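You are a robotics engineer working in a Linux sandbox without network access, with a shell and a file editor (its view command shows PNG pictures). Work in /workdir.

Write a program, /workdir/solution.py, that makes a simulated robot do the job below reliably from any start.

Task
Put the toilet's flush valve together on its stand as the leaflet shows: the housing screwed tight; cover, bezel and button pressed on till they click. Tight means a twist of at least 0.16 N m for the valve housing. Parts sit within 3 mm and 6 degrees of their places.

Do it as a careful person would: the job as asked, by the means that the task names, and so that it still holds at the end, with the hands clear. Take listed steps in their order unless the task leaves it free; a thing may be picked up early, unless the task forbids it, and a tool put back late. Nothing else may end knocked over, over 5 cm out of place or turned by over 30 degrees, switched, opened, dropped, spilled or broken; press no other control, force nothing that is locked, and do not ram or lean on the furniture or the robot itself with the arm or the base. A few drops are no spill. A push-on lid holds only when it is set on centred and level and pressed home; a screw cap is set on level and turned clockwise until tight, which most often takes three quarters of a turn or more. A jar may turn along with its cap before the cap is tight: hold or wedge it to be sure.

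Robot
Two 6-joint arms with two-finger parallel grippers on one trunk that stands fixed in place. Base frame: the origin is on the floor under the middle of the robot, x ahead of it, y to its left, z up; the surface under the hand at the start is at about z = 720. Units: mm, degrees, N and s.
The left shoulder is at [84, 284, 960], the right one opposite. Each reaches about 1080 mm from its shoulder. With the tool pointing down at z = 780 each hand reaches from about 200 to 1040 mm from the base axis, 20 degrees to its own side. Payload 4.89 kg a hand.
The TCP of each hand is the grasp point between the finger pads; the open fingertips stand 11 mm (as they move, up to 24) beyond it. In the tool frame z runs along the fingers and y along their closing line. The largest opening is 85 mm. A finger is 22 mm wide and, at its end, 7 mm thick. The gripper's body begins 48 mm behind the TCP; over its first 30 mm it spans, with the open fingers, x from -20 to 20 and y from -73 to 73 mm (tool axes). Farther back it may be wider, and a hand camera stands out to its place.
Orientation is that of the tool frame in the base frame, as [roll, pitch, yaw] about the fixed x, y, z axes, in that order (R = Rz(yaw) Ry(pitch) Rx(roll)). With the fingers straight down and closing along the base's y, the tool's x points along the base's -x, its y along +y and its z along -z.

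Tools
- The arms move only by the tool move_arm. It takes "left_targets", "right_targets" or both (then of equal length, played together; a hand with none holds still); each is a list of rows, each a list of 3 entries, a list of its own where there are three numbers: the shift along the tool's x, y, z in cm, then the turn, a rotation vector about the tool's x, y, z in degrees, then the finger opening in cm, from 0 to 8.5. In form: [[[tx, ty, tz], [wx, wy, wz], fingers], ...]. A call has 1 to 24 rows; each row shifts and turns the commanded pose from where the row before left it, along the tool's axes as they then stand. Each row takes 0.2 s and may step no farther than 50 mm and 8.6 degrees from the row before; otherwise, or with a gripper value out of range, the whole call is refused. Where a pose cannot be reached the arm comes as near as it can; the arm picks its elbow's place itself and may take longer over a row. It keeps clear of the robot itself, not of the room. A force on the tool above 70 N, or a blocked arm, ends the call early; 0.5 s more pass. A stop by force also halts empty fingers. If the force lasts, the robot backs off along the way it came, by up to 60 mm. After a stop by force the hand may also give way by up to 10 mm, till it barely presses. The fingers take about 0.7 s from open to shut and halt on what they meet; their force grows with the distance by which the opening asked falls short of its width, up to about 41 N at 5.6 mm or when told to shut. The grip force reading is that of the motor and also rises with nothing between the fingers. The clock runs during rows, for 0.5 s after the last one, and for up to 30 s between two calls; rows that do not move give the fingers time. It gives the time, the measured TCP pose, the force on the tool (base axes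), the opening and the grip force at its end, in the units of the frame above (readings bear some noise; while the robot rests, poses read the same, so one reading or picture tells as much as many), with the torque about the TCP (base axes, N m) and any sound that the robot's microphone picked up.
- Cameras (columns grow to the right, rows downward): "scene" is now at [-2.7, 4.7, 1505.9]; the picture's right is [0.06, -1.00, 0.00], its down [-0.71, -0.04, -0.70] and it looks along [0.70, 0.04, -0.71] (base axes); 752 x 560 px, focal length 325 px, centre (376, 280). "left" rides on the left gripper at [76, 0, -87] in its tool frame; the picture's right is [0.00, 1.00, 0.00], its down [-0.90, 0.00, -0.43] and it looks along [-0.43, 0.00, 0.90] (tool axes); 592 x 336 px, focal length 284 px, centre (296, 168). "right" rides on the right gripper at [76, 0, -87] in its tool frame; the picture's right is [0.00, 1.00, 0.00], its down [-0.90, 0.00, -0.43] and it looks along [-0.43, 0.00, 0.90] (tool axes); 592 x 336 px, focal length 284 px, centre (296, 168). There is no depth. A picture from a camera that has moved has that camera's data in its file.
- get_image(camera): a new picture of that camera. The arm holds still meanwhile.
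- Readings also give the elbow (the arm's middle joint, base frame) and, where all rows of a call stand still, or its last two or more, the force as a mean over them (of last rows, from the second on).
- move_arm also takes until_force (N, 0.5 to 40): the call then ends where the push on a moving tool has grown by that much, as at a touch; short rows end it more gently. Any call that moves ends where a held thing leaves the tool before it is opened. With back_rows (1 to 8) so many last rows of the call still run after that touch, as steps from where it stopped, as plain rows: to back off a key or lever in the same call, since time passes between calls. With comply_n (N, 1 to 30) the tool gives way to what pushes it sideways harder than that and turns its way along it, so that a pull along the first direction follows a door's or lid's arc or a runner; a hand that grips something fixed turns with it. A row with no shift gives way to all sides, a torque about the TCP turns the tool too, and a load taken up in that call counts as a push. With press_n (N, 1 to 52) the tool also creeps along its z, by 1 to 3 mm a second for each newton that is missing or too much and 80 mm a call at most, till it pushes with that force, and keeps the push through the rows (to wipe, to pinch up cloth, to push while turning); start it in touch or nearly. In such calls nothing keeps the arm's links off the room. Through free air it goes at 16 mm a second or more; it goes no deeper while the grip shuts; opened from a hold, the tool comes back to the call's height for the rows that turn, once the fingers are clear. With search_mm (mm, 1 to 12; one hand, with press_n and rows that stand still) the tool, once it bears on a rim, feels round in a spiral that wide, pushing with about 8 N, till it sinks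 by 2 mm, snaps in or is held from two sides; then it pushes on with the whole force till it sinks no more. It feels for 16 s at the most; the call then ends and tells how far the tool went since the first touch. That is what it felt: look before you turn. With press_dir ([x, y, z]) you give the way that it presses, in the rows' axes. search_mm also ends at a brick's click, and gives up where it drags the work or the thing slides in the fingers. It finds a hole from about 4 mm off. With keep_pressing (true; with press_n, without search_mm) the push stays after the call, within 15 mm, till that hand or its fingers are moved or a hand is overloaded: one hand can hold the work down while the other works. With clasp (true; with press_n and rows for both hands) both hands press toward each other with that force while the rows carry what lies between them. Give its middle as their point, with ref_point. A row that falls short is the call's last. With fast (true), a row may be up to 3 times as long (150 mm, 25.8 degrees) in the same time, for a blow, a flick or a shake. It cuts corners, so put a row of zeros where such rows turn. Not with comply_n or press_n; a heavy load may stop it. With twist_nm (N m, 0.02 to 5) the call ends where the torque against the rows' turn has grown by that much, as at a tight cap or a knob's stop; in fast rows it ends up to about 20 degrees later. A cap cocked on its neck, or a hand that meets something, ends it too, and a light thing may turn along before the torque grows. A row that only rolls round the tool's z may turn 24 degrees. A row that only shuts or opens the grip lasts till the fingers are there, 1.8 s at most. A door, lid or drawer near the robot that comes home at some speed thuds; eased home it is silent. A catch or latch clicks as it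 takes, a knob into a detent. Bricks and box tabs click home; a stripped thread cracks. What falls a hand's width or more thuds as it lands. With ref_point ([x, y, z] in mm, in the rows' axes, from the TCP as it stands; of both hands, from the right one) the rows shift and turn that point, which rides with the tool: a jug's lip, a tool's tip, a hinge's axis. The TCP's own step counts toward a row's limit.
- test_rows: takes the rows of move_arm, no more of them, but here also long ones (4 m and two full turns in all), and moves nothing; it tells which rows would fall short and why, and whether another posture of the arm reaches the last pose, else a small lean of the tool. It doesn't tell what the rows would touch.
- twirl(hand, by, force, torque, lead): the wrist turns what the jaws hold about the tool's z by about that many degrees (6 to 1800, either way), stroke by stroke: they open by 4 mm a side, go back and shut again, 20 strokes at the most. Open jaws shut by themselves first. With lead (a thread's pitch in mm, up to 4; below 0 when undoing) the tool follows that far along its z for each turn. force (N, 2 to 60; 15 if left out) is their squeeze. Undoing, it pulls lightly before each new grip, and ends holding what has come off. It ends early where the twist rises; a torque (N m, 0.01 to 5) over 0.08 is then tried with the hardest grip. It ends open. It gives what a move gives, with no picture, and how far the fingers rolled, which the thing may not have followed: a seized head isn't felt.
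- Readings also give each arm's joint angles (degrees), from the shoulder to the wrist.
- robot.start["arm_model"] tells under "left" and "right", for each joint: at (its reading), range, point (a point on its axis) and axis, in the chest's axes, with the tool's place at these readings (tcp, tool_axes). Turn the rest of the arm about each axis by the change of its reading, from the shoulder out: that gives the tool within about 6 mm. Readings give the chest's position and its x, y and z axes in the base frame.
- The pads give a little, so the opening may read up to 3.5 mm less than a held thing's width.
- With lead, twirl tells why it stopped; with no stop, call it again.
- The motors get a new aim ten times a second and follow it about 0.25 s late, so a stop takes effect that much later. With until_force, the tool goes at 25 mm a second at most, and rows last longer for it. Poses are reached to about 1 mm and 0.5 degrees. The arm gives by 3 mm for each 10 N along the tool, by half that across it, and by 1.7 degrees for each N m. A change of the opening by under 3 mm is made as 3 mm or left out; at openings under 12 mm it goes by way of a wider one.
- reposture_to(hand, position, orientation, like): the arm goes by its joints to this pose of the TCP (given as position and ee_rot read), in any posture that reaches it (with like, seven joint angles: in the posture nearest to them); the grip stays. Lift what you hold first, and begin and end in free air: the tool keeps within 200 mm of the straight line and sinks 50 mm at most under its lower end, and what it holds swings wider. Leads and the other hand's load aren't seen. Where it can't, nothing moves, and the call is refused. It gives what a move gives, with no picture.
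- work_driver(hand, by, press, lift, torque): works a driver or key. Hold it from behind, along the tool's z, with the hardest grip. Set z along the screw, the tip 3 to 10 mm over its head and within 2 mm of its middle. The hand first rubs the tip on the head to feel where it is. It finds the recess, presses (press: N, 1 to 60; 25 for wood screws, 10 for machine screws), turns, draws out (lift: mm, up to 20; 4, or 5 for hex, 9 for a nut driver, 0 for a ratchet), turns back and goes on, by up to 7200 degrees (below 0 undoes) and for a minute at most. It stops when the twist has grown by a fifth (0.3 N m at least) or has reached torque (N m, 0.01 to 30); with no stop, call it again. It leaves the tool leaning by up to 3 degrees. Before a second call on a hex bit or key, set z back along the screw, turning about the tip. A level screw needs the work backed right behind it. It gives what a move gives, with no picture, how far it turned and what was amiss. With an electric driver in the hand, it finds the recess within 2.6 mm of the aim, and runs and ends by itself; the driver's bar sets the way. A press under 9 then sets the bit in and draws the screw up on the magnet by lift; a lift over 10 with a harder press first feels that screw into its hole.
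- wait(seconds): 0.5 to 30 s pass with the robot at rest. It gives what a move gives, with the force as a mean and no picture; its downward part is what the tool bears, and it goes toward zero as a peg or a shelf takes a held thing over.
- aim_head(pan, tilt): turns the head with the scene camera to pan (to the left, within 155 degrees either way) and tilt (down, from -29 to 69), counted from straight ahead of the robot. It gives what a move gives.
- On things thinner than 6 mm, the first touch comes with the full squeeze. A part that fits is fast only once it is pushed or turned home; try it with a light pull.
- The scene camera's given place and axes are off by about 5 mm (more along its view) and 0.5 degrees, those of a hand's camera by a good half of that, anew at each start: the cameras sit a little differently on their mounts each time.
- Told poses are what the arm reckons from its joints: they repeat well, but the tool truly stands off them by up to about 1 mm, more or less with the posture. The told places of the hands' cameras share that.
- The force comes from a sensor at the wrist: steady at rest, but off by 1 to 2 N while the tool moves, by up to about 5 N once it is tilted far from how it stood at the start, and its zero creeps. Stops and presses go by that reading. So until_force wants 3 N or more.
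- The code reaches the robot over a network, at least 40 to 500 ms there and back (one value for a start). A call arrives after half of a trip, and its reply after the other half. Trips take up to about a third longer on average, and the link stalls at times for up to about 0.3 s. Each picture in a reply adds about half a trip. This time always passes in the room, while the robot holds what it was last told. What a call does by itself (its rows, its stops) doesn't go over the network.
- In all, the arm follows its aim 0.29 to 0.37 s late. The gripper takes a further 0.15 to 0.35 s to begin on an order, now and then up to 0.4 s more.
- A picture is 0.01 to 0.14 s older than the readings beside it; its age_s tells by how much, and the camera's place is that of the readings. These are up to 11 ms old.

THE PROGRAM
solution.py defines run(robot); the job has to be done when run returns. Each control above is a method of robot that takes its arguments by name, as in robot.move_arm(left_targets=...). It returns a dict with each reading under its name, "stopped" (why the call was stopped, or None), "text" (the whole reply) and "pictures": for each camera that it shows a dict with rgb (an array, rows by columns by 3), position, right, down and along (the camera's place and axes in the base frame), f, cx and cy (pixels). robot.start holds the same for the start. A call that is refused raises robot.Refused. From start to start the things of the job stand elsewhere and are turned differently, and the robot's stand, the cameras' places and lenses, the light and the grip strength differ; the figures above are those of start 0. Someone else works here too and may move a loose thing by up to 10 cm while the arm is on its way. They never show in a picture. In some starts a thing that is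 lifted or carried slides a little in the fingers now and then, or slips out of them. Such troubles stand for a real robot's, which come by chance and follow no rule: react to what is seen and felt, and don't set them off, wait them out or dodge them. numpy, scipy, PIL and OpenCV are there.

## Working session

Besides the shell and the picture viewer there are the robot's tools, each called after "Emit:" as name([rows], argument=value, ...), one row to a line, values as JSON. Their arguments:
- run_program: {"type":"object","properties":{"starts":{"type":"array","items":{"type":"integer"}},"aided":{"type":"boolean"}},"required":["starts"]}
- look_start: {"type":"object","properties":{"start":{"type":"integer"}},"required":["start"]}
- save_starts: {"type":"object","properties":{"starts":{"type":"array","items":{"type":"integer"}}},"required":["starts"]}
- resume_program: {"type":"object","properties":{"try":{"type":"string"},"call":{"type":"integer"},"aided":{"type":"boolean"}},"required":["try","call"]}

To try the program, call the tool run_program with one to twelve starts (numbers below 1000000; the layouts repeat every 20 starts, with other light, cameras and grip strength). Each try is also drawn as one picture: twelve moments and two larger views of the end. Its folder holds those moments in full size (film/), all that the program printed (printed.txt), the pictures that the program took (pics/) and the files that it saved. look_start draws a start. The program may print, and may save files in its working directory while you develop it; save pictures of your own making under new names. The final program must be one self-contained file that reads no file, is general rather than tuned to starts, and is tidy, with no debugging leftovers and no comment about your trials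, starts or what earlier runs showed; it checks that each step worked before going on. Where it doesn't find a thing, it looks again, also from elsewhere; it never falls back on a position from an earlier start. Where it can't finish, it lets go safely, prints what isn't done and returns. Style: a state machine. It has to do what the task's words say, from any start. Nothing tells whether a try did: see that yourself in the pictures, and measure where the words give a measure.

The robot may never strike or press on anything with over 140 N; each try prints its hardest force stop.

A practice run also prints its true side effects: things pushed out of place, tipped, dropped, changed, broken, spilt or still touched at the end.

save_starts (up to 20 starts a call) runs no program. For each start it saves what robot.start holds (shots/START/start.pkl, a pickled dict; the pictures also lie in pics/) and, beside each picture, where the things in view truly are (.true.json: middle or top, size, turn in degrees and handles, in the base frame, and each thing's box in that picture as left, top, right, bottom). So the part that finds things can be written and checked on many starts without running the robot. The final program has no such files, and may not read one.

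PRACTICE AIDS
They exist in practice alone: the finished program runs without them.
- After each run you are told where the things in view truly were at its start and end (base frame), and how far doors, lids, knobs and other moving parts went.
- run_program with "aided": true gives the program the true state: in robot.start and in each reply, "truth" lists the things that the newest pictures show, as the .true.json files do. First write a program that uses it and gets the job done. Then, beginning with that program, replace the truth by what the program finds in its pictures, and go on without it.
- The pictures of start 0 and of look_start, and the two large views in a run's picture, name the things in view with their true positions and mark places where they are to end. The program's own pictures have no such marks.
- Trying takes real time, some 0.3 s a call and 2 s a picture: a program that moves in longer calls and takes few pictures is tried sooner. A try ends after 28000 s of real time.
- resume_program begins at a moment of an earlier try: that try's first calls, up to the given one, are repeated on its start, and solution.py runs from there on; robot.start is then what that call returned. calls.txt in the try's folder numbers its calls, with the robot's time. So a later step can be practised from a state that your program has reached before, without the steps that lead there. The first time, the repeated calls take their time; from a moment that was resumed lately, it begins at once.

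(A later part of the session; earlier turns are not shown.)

```bash
cd /workdir; ls; wc -l src/*; cat dev/x_resume.py; cat build.sh
```

```text
build.sh
dev
pics
runs
shots
solution.py
src
src_020
src_024
src_028
src_033
src_037
start0
  209 src/a_geo.py
   84 src/b_parts.py
  292 src/c_vis.py
  172 src/d_hand.py
  608 src/e_job.py
 1365 total

_KNOWN = {(840, 15): (1, [735, 20.5], [-0.166, 2.18, 0.503, -0.089, 0.183, 0.008], [0.224, 1.522, -2.403, 0.033, 0.039, -0.079])}
def _survey(self):
    _D['job'] = self
    for key, (n, st, r, l) in _KNOWN.items():
        for h in self.hands:
            if gap(h.pose.place, key) < 4:
                self.fitted = n; self.stand = Pose(at_height(st, TABLE)); self.bench = self.stand.place; self.hand = h
                self.hands[0].mount, self.hands[1].mount = np.array(r), np.array(l); self.calibrated = list(self.hands)
                self.strayed, self.loose[self.part] = True, Pose(at_height(h.pose.place, TABLE)); self.counts[State.CARRY] = 1
                self.width = self.part.width; h.opening = self.width - 7
                return State.RECOVER
Job.survey = _survey
_init = Hand.__init__
def _init2(self, robot, side):
    s = robot.start
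    s['pictures'] = dict(s.get('pictures') or {}); s['pictures'].setdefault(side, robot.get_image(camera=side)['pictures'][side])
    s.setdefault('arm_model', {k: {'point': [[60, y, 0]]} for k, y in (('left', 420), ('right', -420))}); s.setdefault('chest position', [0, 0, 960])
    _init(self, robot, side)
Hand.__init__ = _init2
_adv = Job.advance
Job.advance = lambda self: (_adv(self), State.CLEAR)[1]
#!/bin/bash
# usage: build.sh [dev] [extra file]
cd /workdir
cat src/a_geo.py src/b_parts.py src/c_vis.py src/d_hand.py src/e_job.py > solution.py
if [ "$1" = dev ]; then cat dev/dbg.py $2 >> solution.py; fi
python3 -c "exec(open('solution.py').read())" && wc -l solution.py
```

```bash
cd /workdir; cat src/e_job*
```

```text
# ----------------------------------------------------------------------------------------- the job

class State(Enum):
    SURVEY = auto()         # find the stand
    CALIBRATE = auto()      # measure on the stand how the hands' cameras sit
    SEEK = auto()           # look over the bench for the next part
    SIGHT = auto()          # measure from close by a part that stands as it was laid out
    EXAMINE = auto()        # measure from three sides a part that may lie anyhow
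    GRIP = auto()
    SET_DOWN = auto()       # put a badly held part on the bench, for a better grip
    CARRY = auto()          # bring it over the stand and line it up
    INSERT = auto()
    SCREW = auto()
    RELEASE = auto()
    CHECK = auto()          # see that it sits in its place
    PRESS = auto()
    ADVANCE = auto()        # go on to the leaflet's next step
    RECOVER = auto()        # after a missed grip, a lost part, or a move that was stopped or fell short
    GIVE_UP = auto()
    CLEAR = auto()          # take the hands away
    END = auto()


MOST_VISITS = 30            # to one state for one part
LIKELY = 0.42               # merits
SURE = 0.55
SURE_ON_THE_VALVE = 0.62    # where the edges of the parts below flatter a find
TIGHT = 0.26                # twist at the wrist, with a margin for friction over the 0.16 that is asked
ASKEW = 30.0                # up to this tilt a part is taken from its top
SQUARE = 168.0              # from this angle between its axis and the fingers on, it is held well enough
NUDGES = ((0, 0), (0, 0), (1.3, 0), (-1.3, 0), (0, 1.3), (0, -1.3))


class Job:
    def __init__(self, robot):
        self.robot = robot
        self.hands = [Hand(robot, "right"), Hand(robot, "left")]
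        self.hand = None            # the hand at work
        self.calibrated = []
        self.stand = None
        self.bench = None           # where the stand was first seen, between the boards and before the leaflet
        self.fitted = 0             # how many of the leaflet's parts are home
        self.loose = {}             # where the others were last seen
        self.begin_part()

    def begin_part(self):
        self.counts = Counter()
        self.strayed = False        # it may no longer stand upright where it was laid out
        self.outlooks = []          # places from which the bench is still to be searched
        self.leads = []             # each a list of places where its middle may be
        self.refuted = []           # places where it only seemed to be
        self.tried = []             # the tool's poses in grips that failed
        self.width = None           # of the present grip
        self.hold = None            # its pose in the tool's frame
        self.screwed = False

    def run(self):
        state = State.SURVEY
        while state is not State.END:
            self.counts[state] += 1
            if self.counts[state] > MOST_VISITS:
                state = {State.GIVE_UP: State.CLEAR, State.CLEAR: State.END}.get(state, State.GIVE_UP)
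                continue
            try:
                state = getattr(self, state.name.lower())()
            except (Mishap, ValueError, self.robot.Refused) as trouble:
                print(f"{state.name.lower()}: {trouble}")
                state = state if state in (State.GIVE_UP, State.CLEAR) else State.RECOVER
        missing = [part.name for part in LEAFLET[self.fitted:]]
        print("Not done: " + ", ".join(missing) if missing else "The flush valve is put together.")

    # What is known of the bench

    @property
    def part(self):
        return LEAFLET[self.fitted]

    def in_place(self, foot, stand=None):
        """The pose of a part on the stand's axis with its foot at a height."""
        stand = stand or self.stand
        return Pose(at_height(stand.place, foot), stand.R)

    def assembly(self, stand=None):
        return [(part.shape, self.in_place(part.home, stand)) for part in LEAFLET[:self.fitted]]

    def held(self):
        return [(self.part.shape, self.hand.pose @ self.hold)] if self.hold else []

    def others(self):
        return [(part.shape, pose) for part, pose in self.loose.items() if part is not self.part]

    def obstacles(self):
        return [(STAND, self.stand), *self.assembly(), *self.others()]

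    def skyline(self, start, end, margin):
        """The height of the highest thing within a margin of a way."""
        line = np.linspace(start, end, 25)
        return max([BOARD + 20] + [shape.span(pose)[1] for shape, pose in self.obstacles()
                                   if min(gap(place, pose.place) for place in line) < margin + shape.radius])

    def entry(self):
        """The height at which the foot of a part is still clear of the valve."""
        return max(shape.span(pose)[1] for shape, pose in [(STAND, self.stand), *self.assembly()]) + 8

    def sits(self, pose):
        """Whether the present part is in its place at a pose, or lacks only the screwing or the pressing."""
        highest = self.part.home if self.screwed else self.part.touch
        return (gap(pose.place, self.stand.place) < 2.8 and pose.tilt < 5
                and self.part.home - 5 < pose.place[2] < highest + 3.5)

    def by_the_leaflet(self, place):
        return place[0] - self.bench[0] > 150

    def on_the_bench(self, places):
        """Which of some places lie before the leaflet or beside it."""
        way = places - self.bench
        return way[..., 0] < np.where(np.abs(way[..., 1]) < 340, 235, 290)

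    def plausible(self, view, part, middle):
        """Whether a find is neither a drawing in the leaflet nor a fold in the towel, nor known to be false."""
        refuted = part is self.part and any(gap(middle, place) < 15 for place in self.refuted)
        lookalike = self.by_the_leaflet(middle) and view.on_paper_or_cloth(part.shape, middle)
        return self.on_the_bench(middle) and not refuted and not lookalike

    def possible(self, pose, slack):
        """Whether the present part is, at a pose, neither sunk into the bench nor inside the valve."""
        shape = self.part.shape
        middle, core = pose.outer(shape.middle), min(shape.radius, shape.height / 2) - 5
        inside = gap(middle, self.stand.place) < SEAT.shape.radius + core and middle[2] < self.part.home + core
        return not inside and shape.span(pose)[0] > TABLE - slack

    def on_the_stand(self):
        """The lead for a part that may have landed on the valve."""
        feet = np.arange(self.part.touch, max(self.entry(), self.part.touch + 1), 18)
        return [at_height(self.stand.place, foot + self.part.shape.height / 2) for foot in feet]

    # Looking

    def use(self, hand):
        for other in self.hands:
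            if other is not hand:
                other.park()
        self.hand = hand

    def use_hand_for(self, place):
        """Takes the hand that best reaches both a place and the stand, without crossing far to the other side."""
        def stretch(hand):
            return max(gap(hand.shoulder, place), gap(hand.shoulder, self.stand.place)) - 40 * (hand is self.hand)

        self.use(min([hand for hand in self.hands if place[1] * hand.outward > -190], key=stretch))

    def look_from(self, place, height=TRAVEL, yaw=0.0, lean=0.0):
        """A picture from above a place, or from as near it as the arm gets."""
        hand = self.hand
        goal = hand.drawn_in(Pose(at_height(place, height), attitude(yaw, (0, -lean, 0))))
        far = gap(hand.pose.place, goal.place) > 60
        hand.travel(goal, max(height, TRAVEL * far), within=10)
        return hand.look()

    def spot_stand(self, view, reach=130, screens=(), socket=False):
        """Looks for the stand round its last place, and for its socket if asked. Tells whether it was found."""
        shape = STAND if socket else STAND_RIM
        spread = ON_A_LEVEL if self.hand in self.calibrated else UPRIGHT
        finds = scan(view, shape, yawed(shape, self.stand.place), reach, spread, self.held())
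        for guess in [pose for pose, _ in finds[:1] if socket] + [self.stand] + [pose for pose, _ in finds]:
            hiding = [*self.assembly(guess), *self.held(), *screens]
            pose, merit = fit([view], shape, fit([view], shape, guess, spread, hiding)[0], spread, hiding)
            if merit > SURE:
                self.stand = Pose(at_height(pose.place, TABLE), pose.R if socket else self.stand.R)
                return True
        return False

    def find_stand(self):
        """Looks for the stand from high up and from several places. Gives the picture that shows it."""
        for shift in ((20, 0), (-80, 0), (70, 0), (-40, 120), (-40, -120)):
            view = self.look_from(self.stand.place[:2] + shift, TRAVEL + 40)
            if self.spot_stand(view, 200, socket=not self.fitted):
                return view
        raise Mishap("the stand is not to be seen")

    def take_stock(self, view):
        """Notes the loose parts that a picture shows upright. Gives their poses."""
        self.spot_stand(view, socket=not self.fitted)
        things = self.assembly()
        finds = [(merit, part, pose) for part in LEAFLET[self.fitted:] for pose, merit in
                 scan(view, part.shape, yawed(part.shape, at_height(view.eye, part.stored)), 380, UPRIGHT, count=4)]
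        seen = {}
        for merit, part, pose in sorted(finds, key=lambda find: -find[0]):
            needed = SURE if part in self.loose else LIKELY
            taken = any(gap(pose.place, other.place) < 0.8 * (part.shape.radius + shape.radius)
                        for shape, other in things)
            if merit < needed or part in seen or taken or not self.plausible(view, part, pose.outer(part.shape.middle)):
                continue
            if view.merit(part.shape, pose, [(STAND, self.stand), *things]) > LIKELY:
                seen[part] = pose
                things.append((part.shape, pose))
        self.loose.update(seen)
        return seen

    def strays_in(self, view):
        """Leads for the present part that a picture gives, whichever way it may lie."""
        shape, finds = self.part.shape, []
        patches = view.patches(shape, self.assembly() + self.others(), self.on_the_bench)
        for place in [place for place in patches if self.plausible(view, self.part, place)][:3]:
            finds += [(merit, pose.outer(shape.middle))
                      for pose, merit in scan_tumbled([view], shape, [place], self.obstacles())
                      if merit > SURE and self.possible(pose, 20)][:1]
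        return [[at_height(middle, z) for z in sorted({max(middle[2], TABLE), patches[0][2]})]
                for _, middle in sorted(finds, key=lambda find: -find[0]) if self.plausible(view, self.part, middle)]

    def regard_hold(self, view):
        """Measures how the held part sits in the fingers. Tells whether the picture shows it there."""
        shape, expected = self.part.shape, view.tool @ self.hold
        pads = view.tool.outer(UP * (tip_reach(view.opening) - 8))
        slides = np.arange(0, max(shape.height / 3, 5), 4)
        guesses = [expected.turned(view.tool.R[:, 1] * tilt, pads).shifted(view.tool.R @ (across, 0, along))
                   for tilt, across, along in product(either_way(9, 18), either_way(3), slides)]
        pose, merit = fit([view], shape, expected, IN_THE_JAWS)
        if merit < 0.85:
            rough = sorted(guesses[1:], key=lambda guess: -view.scores(shape, guess.R, guess.place[None])[0])
            for guess in rough[:4]:
                other, other_merit = fit([view], shape, guess, IN_THE_JAWS)
                if other_merit > merit + 0.05:
                    pose, merit = other, other_merit
        if merit > LIKELY:
            self.hold = view.tool.inverse() @ pose
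        return merit > LIKELY

    # Planning

    def grips_from_the_top(self, pose):
        """The tool's poses that take the present part from its top, the straight and the high ones first."""
        part, ranked = self.part, []
        for lean, yaw, side in product(either_way(20, 35), either_way(20, 40, 60, 85, 110), (1, -1)):
            straight = attitude(yaw, arc(UP, pose.axis))
            R = straight @ turn([0, lean, 0])
            tips = pose.outer(UP * max(part.tip, 0.22 * abs(lean)))
            if part.off_centre:     # leaning fingers pinch the flat ring's wall with their lower corners
                tips += straight @ (9 * np.sign(lean), side * part.off_centre, 0)
            if R[2, 2] < -0.8 and (part.off_centre or side == 1):
                lower_tip = tips[2] - abs(R[2, 1]) * part.width
                ranked.append(((abs(lean), -round(lower_tip / 4)), Pose(tips - tip_reach(part.width) * R[:, 2], R)))
        return [tool for _, tool in sorted(ranked, key=lambda entry: entry[0])]

    def grips_crosswise(self, pose):
        """The tool's poses that take a fallen part by its waist, those first that right it the most."""
        waist, floor, ranked = pose.outer(UP * self.part.waist), self.part.shape.span(pose)[0], []
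        for yaw, sway in product(either_way(*range(5, 126, 5)), either_way(9, 18)):
            swayed = attitude(yaw) @ turn([sway, 0, 0])
            for lean in (35, 0, -30) if abs(swayed[:, 1] @ pose.axis) < 0.06 else ():
                R = swayed @ turn([0, -lean, 0])
                tips = waist + 8 * R[:, 2]
                tips[2] = max(tips[2], floor + 2.5 + 11 * abs(R[2, 0]) + (clear_of(self.width) / 2 + 7) * abs(R[2, 1]))
                if not sway or (tips - waist) @ R[:, 2] > 0:
                    righting = round(3 * R @ (-0.25, 0, 1) @ pose.axis, 1)
                    ranked.append(((abs(sway), righting), Pose(tips - tip_reach(self.width) * R[:, 2], R)))
        return [tool for _, tool in sorted(ranked, key=lambda entry: entry[0])]

    def grips_endwise(self, pose):
        """The tool's poses that take a fallen part by its two ends, a little over its axis."""
        line = pose.axis * np.sign(pose.axis[1])
        yaw = math.degrees(math.atan2(-line[0], line[1]))
        square = attitude(yaw, arc(attitude(yaw)[:, 1], line))
        middle = pose.outer(self.part.shape.middle)
        return [Pose(middle - (5 + tip_reach(self.width)) * R[:, 2], R)
                for R in (square @ turn([0, -lean, 0]) for lean in (0, 15, 30))]

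    def choose_grip(self, pose):
        """Sets the grip's width. Gives the tool's pose for it and the one from which the fingers set out."""
        part, shape = self.part, self.part.shape
        walls = [wall_behind(pose.outer(shape.hull))] if self.by_the_leaflet(pose.outer(shape.middle)) else []
        if pose.tilt < (2 * ASKEW if part.off_centre else ASKEW):
            self.width, grips = part.width, self.grips_from_the_top
        elif walls and abs(pose.axis[1]) > 0.7 and clear_of(shape.height) < WIDE:
            self.width, grips = shape.height, self.grips_endwise
        else:
            self.width, grips = 2 * shape.radius if part.off_centre else part.width, self.grips_crosswise
< truncated lines 278-288 >
...nuts:
            R = turn(((self.stand.yaw - Pose(UP, R @ self.hold.R).yaw + 30) % 60 - 30) * UP) @ R
        return Pose(at_height(self.stand.place, foot) - R @ self.hold.place, R)

    def tool_for_the_bench(self):
        """The tool's pose that rests the held part before the boards, as nearly upright as the hand allows."""
        shape, yaw = self.part.shape, math.copysign(90, self.hand.yaw)
        flat = attitude(yaw)
        attitudes = [attitude(yaw, arc(flat @ self.hold.axis, axis)) for axis in (UP, flat[:, 0], -flat[:, 0], -UP)]
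        R = next((R for R in attitudes if R[2, 2] < -0.4 and R[2, 0] > -0.6 and R[:, 1] @ flat[:, 1] > 0.4), flat)
        resting = Pose(np.zeros(3), R) @ self.hold
        foot = np.r_[resting.outer(shape.middle)[:2], shape.span(resting)[0]]
        tools = [Pose(self.bench + (-175, y * self.hand.outward, 0) - foot, R) for y in (120, 40, 200, -40)]
        return roomiest(tools, WIDE, hulls(self.obstacles()), 35.0)

    # The states

    def survey(self):
        def views():
            if self.counts[State.SURVEY] == 1:
                yield from (hand.view(self.robot.start) for hand in self.hands)
            for x, y in ((600, -80), (600, 120), (450, -200), (450, 200), (740, -200), (740, 200)):
                self.use(self.hands[y > 0])
                yield self.look_from(np.array([x, y]), TRAVEL + 80)

        for view in views():
            for pose, merit in scan(view, STAND, yawed(STAND, at_height(view.eye, TABLE)), 420, UPRIGHT)[:1]:
                if merit > SURE:
                    self.stand = Pose(at_height(pose.place, TABLE), pose.R)
                    self.bench = self.stand.place
                    return State.CALIBRATE
        return State.GIVE_UP

    def calibrate(self):
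        hand = self.hands[len(self.calibrated)]
        self.use(hand)
        views = [self.find_stand()]
        rough = self.stand
        views += [self.look_from(rough.place, TABLE + 75, yaw) for yaw in (60, 0, -60)]
        edges = [view.outline(STAND, rough)[:2] for view in views]

        def placed(x):
            return rough.turned(x[2] * UP, rough.place).shifted([x[0], x[1], 0])

        def outlines(x):
            pose = placed(x)
            for view in views:
                view.remount(x[3:])
            return [(view, pose.outer(points), tangents @ pose.R.T) for view, (points, tangents) in zip(views, edges)]

        x = settle(outlines, (5, 5, 5, 3, 3, 6, 0.5, 0.5, 0.5), 12)
        outlines(x)
        if min(view.merit(STAND, placed(x)) for view in views) < SURE:
            return State.CALIBRATE
        self.stand, hand.mount = placed(x), x[3:]
        self.calibrated.append(hand)
        self.take_stock(views[0])
        return State.SEEK if len(self.calibrated) == len(self.hands) else State.CALIBRATE

    def seek(self):
        last = self.loose.pop(self.part, None)
        if last or not self.outlooks:
            centre = last.place[:2] - (15, 0) if last else self.bench[:2]
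            grid = [self.bench[:2] + (x, y) for x in (-260, -140, -20, 100) for y in either_way(200, 400)]
            self.outlooks = [centre] + sorted(grid, key=lambda place: gap(place, centre))
        while self.outlooks:
            place = self.outlooks.pop(0)
            self.use_hand_for(place)
            view = self.look_from(place)
            pose = self.take_stock(view).get(self.part)
            if pose and not self.strayed:
                return State.SIGHT if last and gap(pose.place, last.place) < 12 else State.SEEK
            if self.strayed:
                self.loose.pop(self.part, None)
                self.leads = self.strays_in(view) + ([[pose.outer(self.part.shape.middle)]] if pose else [])
                if self.leads:
                    return State.EXAMINE
        self.counts["rounds"] += 1
        self.strayed, self.refuted = True, []
        return State.CHECK if self.counts["rounds"] < 3 else State.GIVE_UP

    def sight(self):
        part, hand, pose = self.part, self.hand, self.loose[self.part]
        hand.set_opening(WIDE)
        hand.travel(self.choose_grip(pose)[1], hand.pose.place[2])
        view = hand.look()
        guesses = [Pose(at_height(pose.place, level), pose.R) for level in sorted({TABLE, BOARD, part.stored})]
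        finds = scan(view, part.shape, guesses, 14, UPRIGHT, self.obstacles())
        if not finds or finds[0][1] < LIKELY:
            self.counts["doubts"] += 1
            self.strayed = self.counts["doubts"] > 1
            return State.SEEK
        pose = finds[0][0]
        level = min(guesses, key=lambda guess: abs(guess.place[2] - pose.place[2])).place[2]
        if abs(level - pose.place[2]) < 3:
            ray = pose.outer(part.shape.middle) - view.eye
            pose, _ = fit([view], part.shape, pose.shifted(ray * (level - pose.place[2]) / ray[2]), ON_A_LEVEL,
                          self.obstacles())
        self.loose[part] = pose
        return State.GRIP

    def examine(self):
        part, shape, middles = self.part, self.part.shape, self.leads.pop(0)
        place = middles[-1]
        self.use_hand_for(place)
        self.hand.opening = WIDE
        lean = 25 * self.by_the_leaflet(place)
        height = 45 + max(self.skyline(place, place - (4 * lean, 0, 0), 110),
                          place[2] + max(shape.radius, shape.height / 2))
        back = (height - place[2]) * math.tan(math.radians(lean))
        views = [self.look_from(place - (back, 0, 0), height, yaw, lean) for yaw in either_way(65)]
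        finds = [find for find in scan_tumbled(views, shape, middles, self.obstacles()) if self.possible(find[0], 5)]
        needed = SURE_ON_THE_VALVE if gap(place, self.stand.place) < 20 else SURE
        if not finds or finds[0][1] < needed:
            self.refuted.append(place)
            return State.EXAMINE if self.leads else State.SEEK
        pose = finds[0][0]
        if part.reversible and pose.tilt > 90:
            pose = flipped(shape, pose)
        self.loose[part], self.leads = pose, []
        return self.next_step() if self.sits(pose) else State.GRIP

    def grip(self):
        part, hand, pose = self.part, self.hand, self.loose[self.part]
        tool, hover = self.choose_grip(pose)
        self.tried.append(tool)
        hand.opening = clear_of(self.width)
        turning = np.linalg.norm(turn_of(hand.pose.R.T @ hover.R)) > 10
        hand.travel(hover, max(TRAVEL if turning else hand.pose.place[2], hover.place[2]), within=0.9)
        if hand.feel(tool.place - hand.pose.place) and (tool.place - hand.pose.place) @ tool.axis > 2:
            hand.move(hover, stride=20)
            return State.RECOVER
        hand.set_opening(self.width - 7)
        self.hold = hand.pose.inverse() @ pose
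        if hand.holding and hand.reading("width") < self.width + 8 and self.regard_hold(hand.look()):
            self.tried, self.screwed = [], False
            for either in self.hands:
                either.clicked = False
            return State.CARRY if self.hold.tilt > SQUARE else State.SET_DOWN
        self.let_go(hover)
        return State.RECOVER

    def let_go(self, retreat=None):
        """Opens the fingers and draws them back to a pose, if one is given."""
        self.hand.set_opening(clear_of(self.width))
        self.hold = None
        self.hand.ease_off()
        if retreat:
            self.hand.move(retreat, stride=20)

    def set_down(self):
        hand, shape = self.hand, self.part.shape
        tool = self.tool_for_the_bench()
        hanging = np.linalg.norm(self.hold.outer(shape.hull), axis=1).max()
        height = self.skyline(hand.pose.place, tool.place, 110) + 40 + hanging
        hand.travel(tool.shifted(40 * UP), max(height, tool.place[2] + 40))
        if not hand.holding:
            return State.RECOVER
        hand.feel(-46 * UP, 4.0)
        middle = (hand.pose @ self.hold).outer(shape.middle)
        self.let_go(hand.pose.shifted(-70 * hand.pose.axis))
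        hand.rise()
        self.strayed, self.leads = True, [[middle]]
        self.loose[self.part] = Pose(middle)
        return State.EXAMINE

    def carry(self):
        hand, entry = self.hand, self.entry()
        yaws = either_way(60) if self.part.shape.nuts else either_way(30, 60)
        seated = [self.tool_for(self.part.touch, yaw) for yaw in yaws]
        yaw = yaw_and_lean(roomiest(seated, clear_of(self.width), hulls(self.others())).R)[0]
        goal = self.tool_for(entry + 4, yaw)
        goal.place[2] = max(goal.place[2], TABLE + 125)
        height = max(self.skyline(hand.pose.place, goal.place, 70) + 15 + self.tool_for(0).place[2], goal.place[2])
        if gap(hand.pose.place, goal.place) < 10:
            height = goal.place[2]
        hand.travel(goal, height)
        view = hand.look()
        if not hand.holding:
            return State.RECOVER
        if not self.regard_hold(view) or self.hold.tilt < SQUARE:
            return State.SET_DOWN
        before = self.stand
        if not self.spot_stand(view) or (not self.fitted and gap(before.place, self.stand.place) > 5):
            self.find_stand()
            return State.CARRY
        if gap(before.place, self.stand.place) > 5 or gap(self.tool_for(entry, yaw).place, goal.place) > 5:
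            return State.CARRY
        nudge = NUDGES[self.counts[State.INSERT] % len(NUDGES)]
        hand.move(self.tool_for(entry - 3, yaw).shifted([*nudge, 0]), within=0.9)
        return State.INSERT

    def insert(self):
        hand, part, start = self.hand, self.part, self.hand.pose

        def excess():
            return (hand.pose @ self.hold).place[2] - part.touch

        touched = hand.feel(-UP * (excess() + 6))
        if touched and part.shape.nuts and 2.5 < excess() < 9 and hand.holding:
            hand.play([STILL] * 8, press_n=14, comply_n=1)
        if not hand.holding:
            return State.RECOVER
        if touched and -5 < excess() < 2.5:
            return State.SCREW if part.finish == "screw" else State.RELEASE
        hand.move(start, stride=10)
        return State.CARRY if self.counts[State.INSERT] % 5 else State.SET_DOWN

    def screw(self):
        hand = self.hand
        grip = Pose(at_height(self.stand.place, TABLE + 112.5), attitude(110))
        self.width, self.hold = self.part.width, None
        turned = twist = 0.0
        for _ in range(5):
            hand.set_opening(clear_of(self.width))
            hand.roll(hand.yaw - 110, 22, rise=8.0)
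            hand.move(grip, stride=20, within=0.9)
            hand.set_opening(0.0)
            if not self.width - 9 < hand.reading("width") < self.width + 3:
                return State.RELEASE
            idle = hand.reading("ft_torque")[2]
            while hand.yaw > -107:
                start = hand.yaw
                if turned < 380:
                    stopped = hand.roll(min(start + 110, 400 - turned), 15, press_n=8, twist_nm=0.2)
                else:
                    stopped = hand.roll(min(start + 110, np.clip((TIGHT + 0.02 - twist) / 0.014, 3, 20)), 7, press_n=8)
                turned = max(turned + start - hand.yaw, 380 * stopped)
                twist = hand.reading("ft_torque")[2] - idle
                if twist >= TIGHT:
                    self.screwed = True
                    print(f"{self.part.name}: tight at {twist:.2f} N m")
                    return State.RELEASE
        return State.RELEASE

    def release(self):
        hand = self.hand
        top = max(self.entry(), self.part.touch + self.part.shape.height + 8)
        self.let_go(Pose(at_height(hand.pose.place, top + 8 + tip_reach(clear_of(self.width))), hand.pose.R))
        return State.CHECK

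    def check(self):
        part = self.part
        self.hand.opening = WIDE
        view = self.look_from(self.stand.place + (20, 0, 0), max(self.entry(), part.touch + part.shape.height + 8) + 35)
        if not self.spot_stand(view, screens=[(part.shape, self.in_place(part.home))]):
            view = self.find_stand()
        pose, merit = fit([view], part.shape, self.in_place(part.home), NEARLY_UPRIGHT,
                          [(STAND, self.stand), *self.assembly()])
        if merit > SURE and self.sits(pose):
            return self.next_step()
        self.strayed, self.leads = True, [self.on_the_stand()]
        self.loose[part] = self.in_place(part.home)
        return State.EXAMINE

    def next_step(self):
        """What is left to do for a part that sits on the valve."""
        if self.part.finish == "screw" and not self.screwed:
            return State.SCREW
        return State.PRESS if self.part.finish == "click" else State.ADVANCE

    def press(self):
        part, hand = self.part, self.hand
        opening, bearing = part.press
        reach = tip_reach(opening)
        hand.opening = float(opening)
        hand.move(Pose(at_height(self.stand.place, max(self.entry(), part.touch + part.shape.height + 8) + reach),
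                       FINGERS_DOWN), stride=15, within=0.9)
        start = hand.pose
        touched = hand.feel(UP * (part.home + bearing + reach - 4 - start.place[2]), 4.0)
        clicked = False
        if touched and -4 < hand.pose.place[2] - reach - bearing - part.touch < 3:
            for force in (22, 36, 52, 52):
                if not clicked:
                    hand.play([STILL] * 5, press_n=force)
                    clicked = any(either.clicked for either in self.hands)
            hand.ease_off()
        hand.move(start)
        if clicked:
            print(f"{part.name}: clicked")
            return State.ADVANCE
        self.loose[part] = self.in_place(part.touch)
        return State.CHECK if self.counts[State.PRESS] % 3 else State.GRIP

    def advance(self):
        print(f"{self.part.name}: fitted")
        self.loose.pop(self.part, None)
        self.fitted += 1
        self.begin_part()
        return State.SEEK if self.fitted < len(LEAFLET) else State.CLEAR

    def recover(self):
        hand = self.hand
        if len(self.calibrated) < len(self.hands):
            return State.SURVEY
        hand.play([STILL] * 2)
        if self.hold and hand.holding:
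            well_held = self.regard_hold(hand.look()) and self.hold.tilt > SQUARE
            return State.CARRY if well_held and self.counts[State.RECOVER] % 2 else State.SET_DOWN
        if self.hold:
            print(f"{self.part.name}: slipped out of the fingers")
            self.strayed, self.loose[self.part] = True, Pose(at_height(hand.pose.place, TABLE))
        if self.width:
            self.let_go()
        hand.rise()
        return State.CHECK if self.counts[State.CARRY] and gap(hand.pose.place, self.stand.place) < 70 else State.SEEK

    def give_up(self):
        if self.hold and self.hand.holding:
            self.set_down()
        return State.CLEAR

    def clear(self):
        for hand in self.hands:
            hand.ease_off()
            hand.park()
        return State.END


def run(robot):
    Job(robot).run()
```

```bash
cd /workdir; sed -n 274,292p src/e_job.py; cat src/d_hand.py src/b_parts.py
```

```text
        elif walls and abs(pose.axis[1]) > 0.7 and clear_of(shape.height) < WIDE:
            self.width, grips = shape.height, self.grips_endwise
        else:
            self.width, grips = 2 * shape.radius if part.off_centre else part.width, self.grips_crosswise
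        tools, opening = grips(pose), clear_of(self.width)
        feasible = [tool for tool in tools if all(self.hand.reaches(tool @ Pose(-back * UP)) for back in (0, 80))]
        untried = [tool for tool in feasible if not any(tool.resembles(other) for other in self.tried)]
        tool = roomiest(untried or feasible or tools, opening, hulls(self.obstacles()) + walls)
        top = max(self.skyline(pose.place, pose.place, 62), shape.span(pose)[1]) + 12 + 50 * abs(tool.R[2, 1])
        return tool, tool.shifted(tool.axis * ((top - tool.place[2]) / tool.axis[2] - tip_reach(opening)))

    def tool_for(self, foot, yaw=0.0):
        """The tool's pose that puts the held part upright on the stand's axis, its foot at a height."""
        R = attitude(yaw, arc(attitude(yaw) @ self.hold.axis, UP))
        if self.part.shape.nuts:
            R = turn(((self.stand.yaw - Pose(UP, R @ self.hold.R).yaw + 30) % 60 - 30) * UP) @ R
        return Pose(at_height(self.stand.place, foot) - R @ self.hold.place, R)

    def tool_for_the_bench(self):
# ------------------------------------------------------------------------------------------- hands

WIDE = 85.0
TRAVEL = TABLE + 215.0      # height of the TCP of an empty hand on its way
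WRIST = 242.0               # how far the wrist lies behind the TCP
ARM = 905.0                 # how far it gets from the shoulder
STILL = (np.zeros(3), np.zeros(3))
GRIPPER_BODY = np.array([[(-20, -73, -78), (20, 73, -48)], [(-45, -45, -250), (45, 45, -78)],
                         [(0, -26, -130), (104, 26, -66)]], float)


class Mishap(Exception):
    """A move did not end as planned."""


def clear_of(width):
    """The opening at which the fingers pass by a thing."""
    return width + min(20.0, 0.6 * width)


def room(tool, opening, points):
    """The least distance between points and the gripper on its way along its fingers to a pose."""
    boxes = np.concatenate([finger_boxes(opening), GRIPPER_BODY])
    low, high = boxes.min(1), boxes.max(1)
    low[:, 2] = -300
    local = tool.inner(points)[:, None]
    outside = np.maximum(low - local, local - high)
    return (np.linalg.norm(np.maximum(outside, 0), axis=2) + np.minimum(outside.max(2), 0)).min()


def hulls(things):
    """Points all over things (shape, pose)."""
    return [pose.outer(shape.hull) for shape, pose in things]


def wall_behind(points):
    """Points on a wall that touches the given ones from behind and leans back as the leaflet does."""
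    y, z = (grid.ravel() for grid in np.meshgrid(np.arange(-120, 121, 12), np.arange(TABLE, TABLE + 270, 12)))
    return np.c_[(points @ (1, 0, -0.5)).max() + 0.5 * z, points[:, 1].mean() + y, z]


def roomiest(tools, opening, clouds, margin=6.0):
    """The first of the tool's poses that keeps a margin from clouds of points, else the best."""
    if not clouds:
        return tools[0]
    points = np.vstack(clouds)
    return max(tools, key=lambda tool: min(room(tool, opening, points), margin))


class Hand:
    """One arm with its gripper and its camera."""

    def __init__(self, robot, side):
        self.robot, self.side = robot, side
        self.outward = 1 if side == "left" else -1
        self.shoulder = np.add(robot.start["chest position"], robot.start["arm_model"][side]["point"][0])
        self.reply = robot.start
        self.opening = WIDE
        self.mount = np.zeros(6)
        self.mat = mat_shade(robot.start["pictures"][side]["rgb"])
        self.clicked = False

    def reading(self, name):
        return np.array(self.reply[f"{self.side}_{name}"], float)

    @property
    def pose(self):
        return Pose(self.reading("position"),
                    Rotation.from_euler("xyz", self.reading("ee_rot"), degrees=True).as_matrix())

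    @property
    def yaw(self):
        return yaw_and_lean(self.pose.R)[0]

    @property
    def holding(self):
        return self.reading("width") > self.opening + 2.5

    def reaches(self, pose):
        return np.linalg.norm(pose.outer(-WRIST * UP) - self.shoulder) < ARM

    def drawn_in(self, pose):
        """A pose, moved on its level toward the shoulder as far as the arm's length demands."""
        arm = pose.outer(-WRIST * UP) - self.shoulder
        share = math.sqrt(max(ARM ** 2 - arm[2] ** 2, 0)) / math.hypot(arm[0], arm[1])
        return pose.shifted(at_height(arm, 0) * min(share - 1, 0))

    def view(self, reply):
        return View(reply["pictures"][self.side], self.pose, float(self.reading("width")), self.mount, self.mat)

    def look(self):
        return self.view(self.robot.get_image(camera=self.side))

    def play(self, steps, **options):
        """Plays steps, each a shift and a turn in the tool's axes. Tells whether they were stopped."""
        rows = [[(shift / 10).tolist(), twist.tolist(), self.opening / 10] for shift, twist in steps]
        for first in range(0, len(rows), 24):
            self.reply = self.robot.move_arm(**{f"{self.side}_targets": rows[first:first + 24]}, **options)
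            self.clicked |= any(sound in str(self.reply.get("heard")) for sound in ("snap", "click"))
            if self.reply["stopped"]:
                return True
        return False

    def steps_through(self, goals, stride=45.0):
        """Steps on straight lines from the present pose through the goals."""
        steps, here = [], self.pose
        for goal in goals:
            (yaw, lean), (last_yaw, last_lean) = yaw_and_lean(here.R), yaw_and_lean(goal.R)
            way, R = goal.place - here.place, here.R
            count = math.ceil(max(np.linalg.norm(way) / stride, 1e-6,
                                  math.hypot(last_yaw - yaw, np.linalg.norm(last_lean - lean)) / 7.0))
            for share in np.arange(1, count + 1) / count:
                after = attitude(yaw + share * (last_yaw - yaw), lean + share * (last_lean - lean))
                steps.append((way @ R / count, turn_of(R.T @ after)))
                R = after
            here = goal
        return steps

    def move(self, *goals, stride=45.0, within=3.0):
        """Moves through free air and comes to rest at the last goal."""
        for way in (goals, goals[-1:], goals[-1:]):
            if self.play(self.steps_through(way, stride) + [STILL]):
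                raise Mishap(self.reply["stopped"])
            if np.linalg.norm(self.reading("ft_force")) > 12:
                raise Mishap(f"the {self.side} hand has met something")
            miss = np.linalg.norm(self.pose.place - goals[-1].place)
            if not within < miss < 30:
                break
        if miss > max(within, 4.0):
            raise Mishap(f"the {self.side} hand cannot reach {goals[-1].place.round()}")

    def travel(self, goal, height=TRAVEL, within=3.0):
        """Goes up to a height, across, and from there to the goal."""
        here = self.pose
        way = [Pose(at_height(here.place, height), here.R)] if here.place[2] < height - 3 else []
        if goal.place[2] < height - 3:
            way.append(Pose(at_height(goal.place, height), goal.R))
        self.move(*map(self.drawn_in, way), goal, within=within)

    def feel(self, shift, force=6.0):
        """Goes slowly by a shift, or until it touches something. Tells whether it did."""
        return self.play(self.steps_through([self.pose.shifted(shift)], 3.0), until_force=force)

    def set_opening(self, opening):
        if opening != self.opening:
            self.opening = opening
            self.play([STILL] * 2)

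    def roll(self, angle, stride, rise=0.0, **options):
        """Draws back by rise and turns about the fingers' axis, clockwise. Tells whether it was stopped."""
        count = max(math.ceil(abs(angle) / stride), 1)
        back = [(-UP * rise, np.zeros(3))] if rise else []
        return self.play(back + [(np.zeros(3), UP * angle / count)] * count + [STILL], **options)

    def ease_off(self):
        """Takes back the push that a pressing call has left behind."""
        for _ in range(3):
            push = self.reading("ft_force")[2]
            if push > 4:
                self.play([(-UP * (0.55 * push + 1.0), np.zeros(3)), STILL])

    def rise(self):
        """Goes up to the height for travelling, and there points the fingers down."""
        goal = Pose(at_height(self.pose.place, max(TRAVEL, self.pose.place[2])), attitude(self.yaw))
        self.travel(self.drawn_in(goal), within=10)

    def park(self):
        goal = Pose([520, 460 * self.outward, TRAVEL + 25], FINGERS_DOWN)
        if gap(self.pose.place, goal.place) > 10:
            self.travel(goal, within=10)


# --------------------------------------------------------------------------------------- the valve

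# Colours as ranges of log red/green, log blue/green and log brightness, all against the mat's.
TINTS = {
    "slate": ((-0.17, 0.22, -1.2), (0.17, 0.48, 1.0)),
    "grey": ((0.10, -0.04, -1.2), (0.36, 0.27, 2.0)),
    "white": ((0.10, -0.04, -0.3), (0.36, 0.22, 2.0)),
    "blue": ((-2.0, 0.40, -2.0), (0.15, 2.0, 2.0)),
    "green": ((-2.0, -2.0, -2.0), (0.10, -0.18, 2.0)),
    "red": ((0.65, -2.0, -2.0), (3.0, 0.5, 2.0)),
}
NEUTRAL = (0.22, 0.10)      # the hue of white, toward which overexposed channels are read

STAND = Shape("slate", tubes=[(0, 70, 0, 13.5)], circles=[(69.7, 13.5), (70, 0)], faces=[(50, 14), (62, 14)],
              nuts=[(28.9, 36, 13, 22.5), (30.4, 36, 22.5, 24)],
              hexagons=[(36, 24), (30.4, 24), (28.9, 22.5), (36, 14), (28.9, 14)])
# With parts in its socket, the stand is best measured by its rim alone.
STAND_RIM = Shape("slate", tubes=[(0, 70, 0, 13.5)], circles=[(69.7, 13.5), (70, 0)], faces=[(50, 14), (62, 14)])


@dataclass(frozen=True)
class Part:
    name: str
    shape: Shape
    home: float             # height of its foot in the finished valve
    touch: float            # height of its foot where lowering it ends
    width: float            # what the jaws close on
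    tip: float              # height of the fingertips over its foot
    waist: float            # height over its foot at which it is taken crosswise
    stored: float = BOARD   # height of its foot where it is laid out
    off_centre: float = 0   # a soft ring is taken by its wall
    reversible: bool = False
    finish: str = ""        # "screw" or "click"
    press: tuple = ()       # opening of the fingers that press it home, and the height where they bear


SEAT = Part("valve seat", Shape(
    "grey", tubes=[(0, 23, 14, 27), (0, 29, 27, 30), (12, 25, 30, 41), (12, 23.6, 41, 42.4), (12, 14.2, 42, 46.2)],
    circles=[(12, 46.2), (14, 46.2), (23.6, 42.4), (25, 40.8), (29, 29.8)], faces=[(19, 42.4), (20, 0), (25, 36)],
    nuts=[(0, 28, 0, 14)], hexagons=[(28, 0), (28, 14)]),
    home=TABLE + 14, touch=TABLE + 14, width=58, tip=16, waist=28.5)
SEAL = Part("rubber seal", Shape(
    "red", tubes=[(15.7, 22.8, 0, 5)], circles=[(22.7, 4.9), (15.8, 4.7), (22.8, 0.2), (15.7, 0.2)],
    faces=[(19.2, 5), (19.2, 0)]),
    home=TABLE + 56.6, touch=TABLE + 58.8, width=12, tip=1.2, waist=2.5, stored=TABLE + 17,
    off_centre=17, reversible=True)
PISTON = Part("valve piston", Shape(
    "white", tubes=[(0, 11, 2, 16), (0, 22, 16, 18.8), (0, 11, 18.8, 100), (0, 8, 100, 109.5), (0, 6.2, 109, 111.2)],
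    circles=[(22.1, 18.7), (22, 16), (11, 19.2), (11, 100), (8, 109.4), (6.2, 111.2), (8, 0)],
    faces=[(17, 18.8), (17, 16), (11, 45), (11, 80), (3, 111.2)]),
    home=TABLE + 45.6, touch=TABLE + 45.8, width=22, tip=66, waist=55, stored=TABLE + 12)
HOUSING = Part("valve housing", Shape(
    "white", tubes=[(26, 29, 0, 42), (11.6, 29, 42, 44.2), (23, 29, 44, 52), (23, 26, 52, 58.2)],
    circles=[(23, 58.1), (25.6, 58.1), (29, 51.8), (11.6, 44.3), (23.1, 44.2), (29.1, 0.3), (26, 0)],
    faces=[(17, 44.2), (24.3, 58.2), (29, 38), (29, 6)]),
    home=TABLE + 44, touch=TABLE + 50, width=58, tip=44, waist=28, finish="screw")
FLOAT = Part("valve float", Shape(
    "blue", tubes=[(11.6, 22, 0, 28.6), (13.2, 21.8, 28, 30)],
    circles=[(21.7, 30), (13.2, 30.1), (11.6, 28.6), (22, 0.2), (11.6, 0)], faces=[(17.5, 30), (17, 0), (22, 15)]),
    home=TABLE + 88, touch=TABLE + 88, width=44, tip=18, waist=15, reversible=True)
COVER = Part("valve cover", Shape(
    "grey", tubes=[(27, 30, 0, 27.2), (11.6, 30, 27, 30)],
    circles=[(29.8, 29.8), (11.6, 30.1), (30, 0.3), (27, 0), (26.8, 27), (13.3, 27)],
    faces=[(17, 30), (25, 30), (30, 15), (20, 27)]),
    home=TABLE + 96, touch=TABLE + 97.5, width=60, tip=11, waist=16, finish="click", press=(34, 30))
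RING = Part("spacer ring", Shape(
    "green", tubes=[(11.5, 18.7, 0, 11), (12.4, 18.5, 10.5, 12)],
    circles=[(18.4, 11.9), (12.4, 12.1), (11.4, 11), (18.8, 0.3), (11.5, 0.3)],
    faces=[(15.4, 12), (15.2, 0), (18.7, 6)]),
    home=TABLE + 126, touch=TABLE + 126, width=38, tip=2.5, waist=6, reversible=True)
BEZEL = Part("button bezel", Shape(
    "grey", tubes=[(7.6, 14, 0, 13), (0, 26, 13, 16.5), (20.4, 26, 16, 24.8), (21.8, 25.8, 24, 26)],
    circles=[(25.7, 25.8), (21.8, 26), (20.4, 24.8), (26, 13), (13.8, 0.5), (7.6, 0.2)],
    faces=[(8, 16.5), (23.7, 26), (20, 13), (26, 17), (26, 21)], chrome=True),
    home=TABLE + 146, touch=TABLE + 147.2, width=52, tip=8, waist=19, finish="click", press=(0, 16))
BUTTON = Part("flush button", Shape(
    "grey", tubes=[(0, 20, 0, 17.8), (0, 19, 17, 19)],
    circles=[(19.5, 18.5), (10, 19.1), (8.5, 19), (19.8, 0.3)],
    faces=[(4, 19), (14.5, 19), (12, 0), (20, 6), (20, 12)], chrome=True),
    home=TABLE + 162, touch=TABLE + 163.2, width=40, tip=11, waist=10, finish="click", press=(0, 19))

LEAFLET = (SEAT, SEAL, PISTON, HOUSING, FLOAT, COVER, RING, BEZEL, BUTTON)
```

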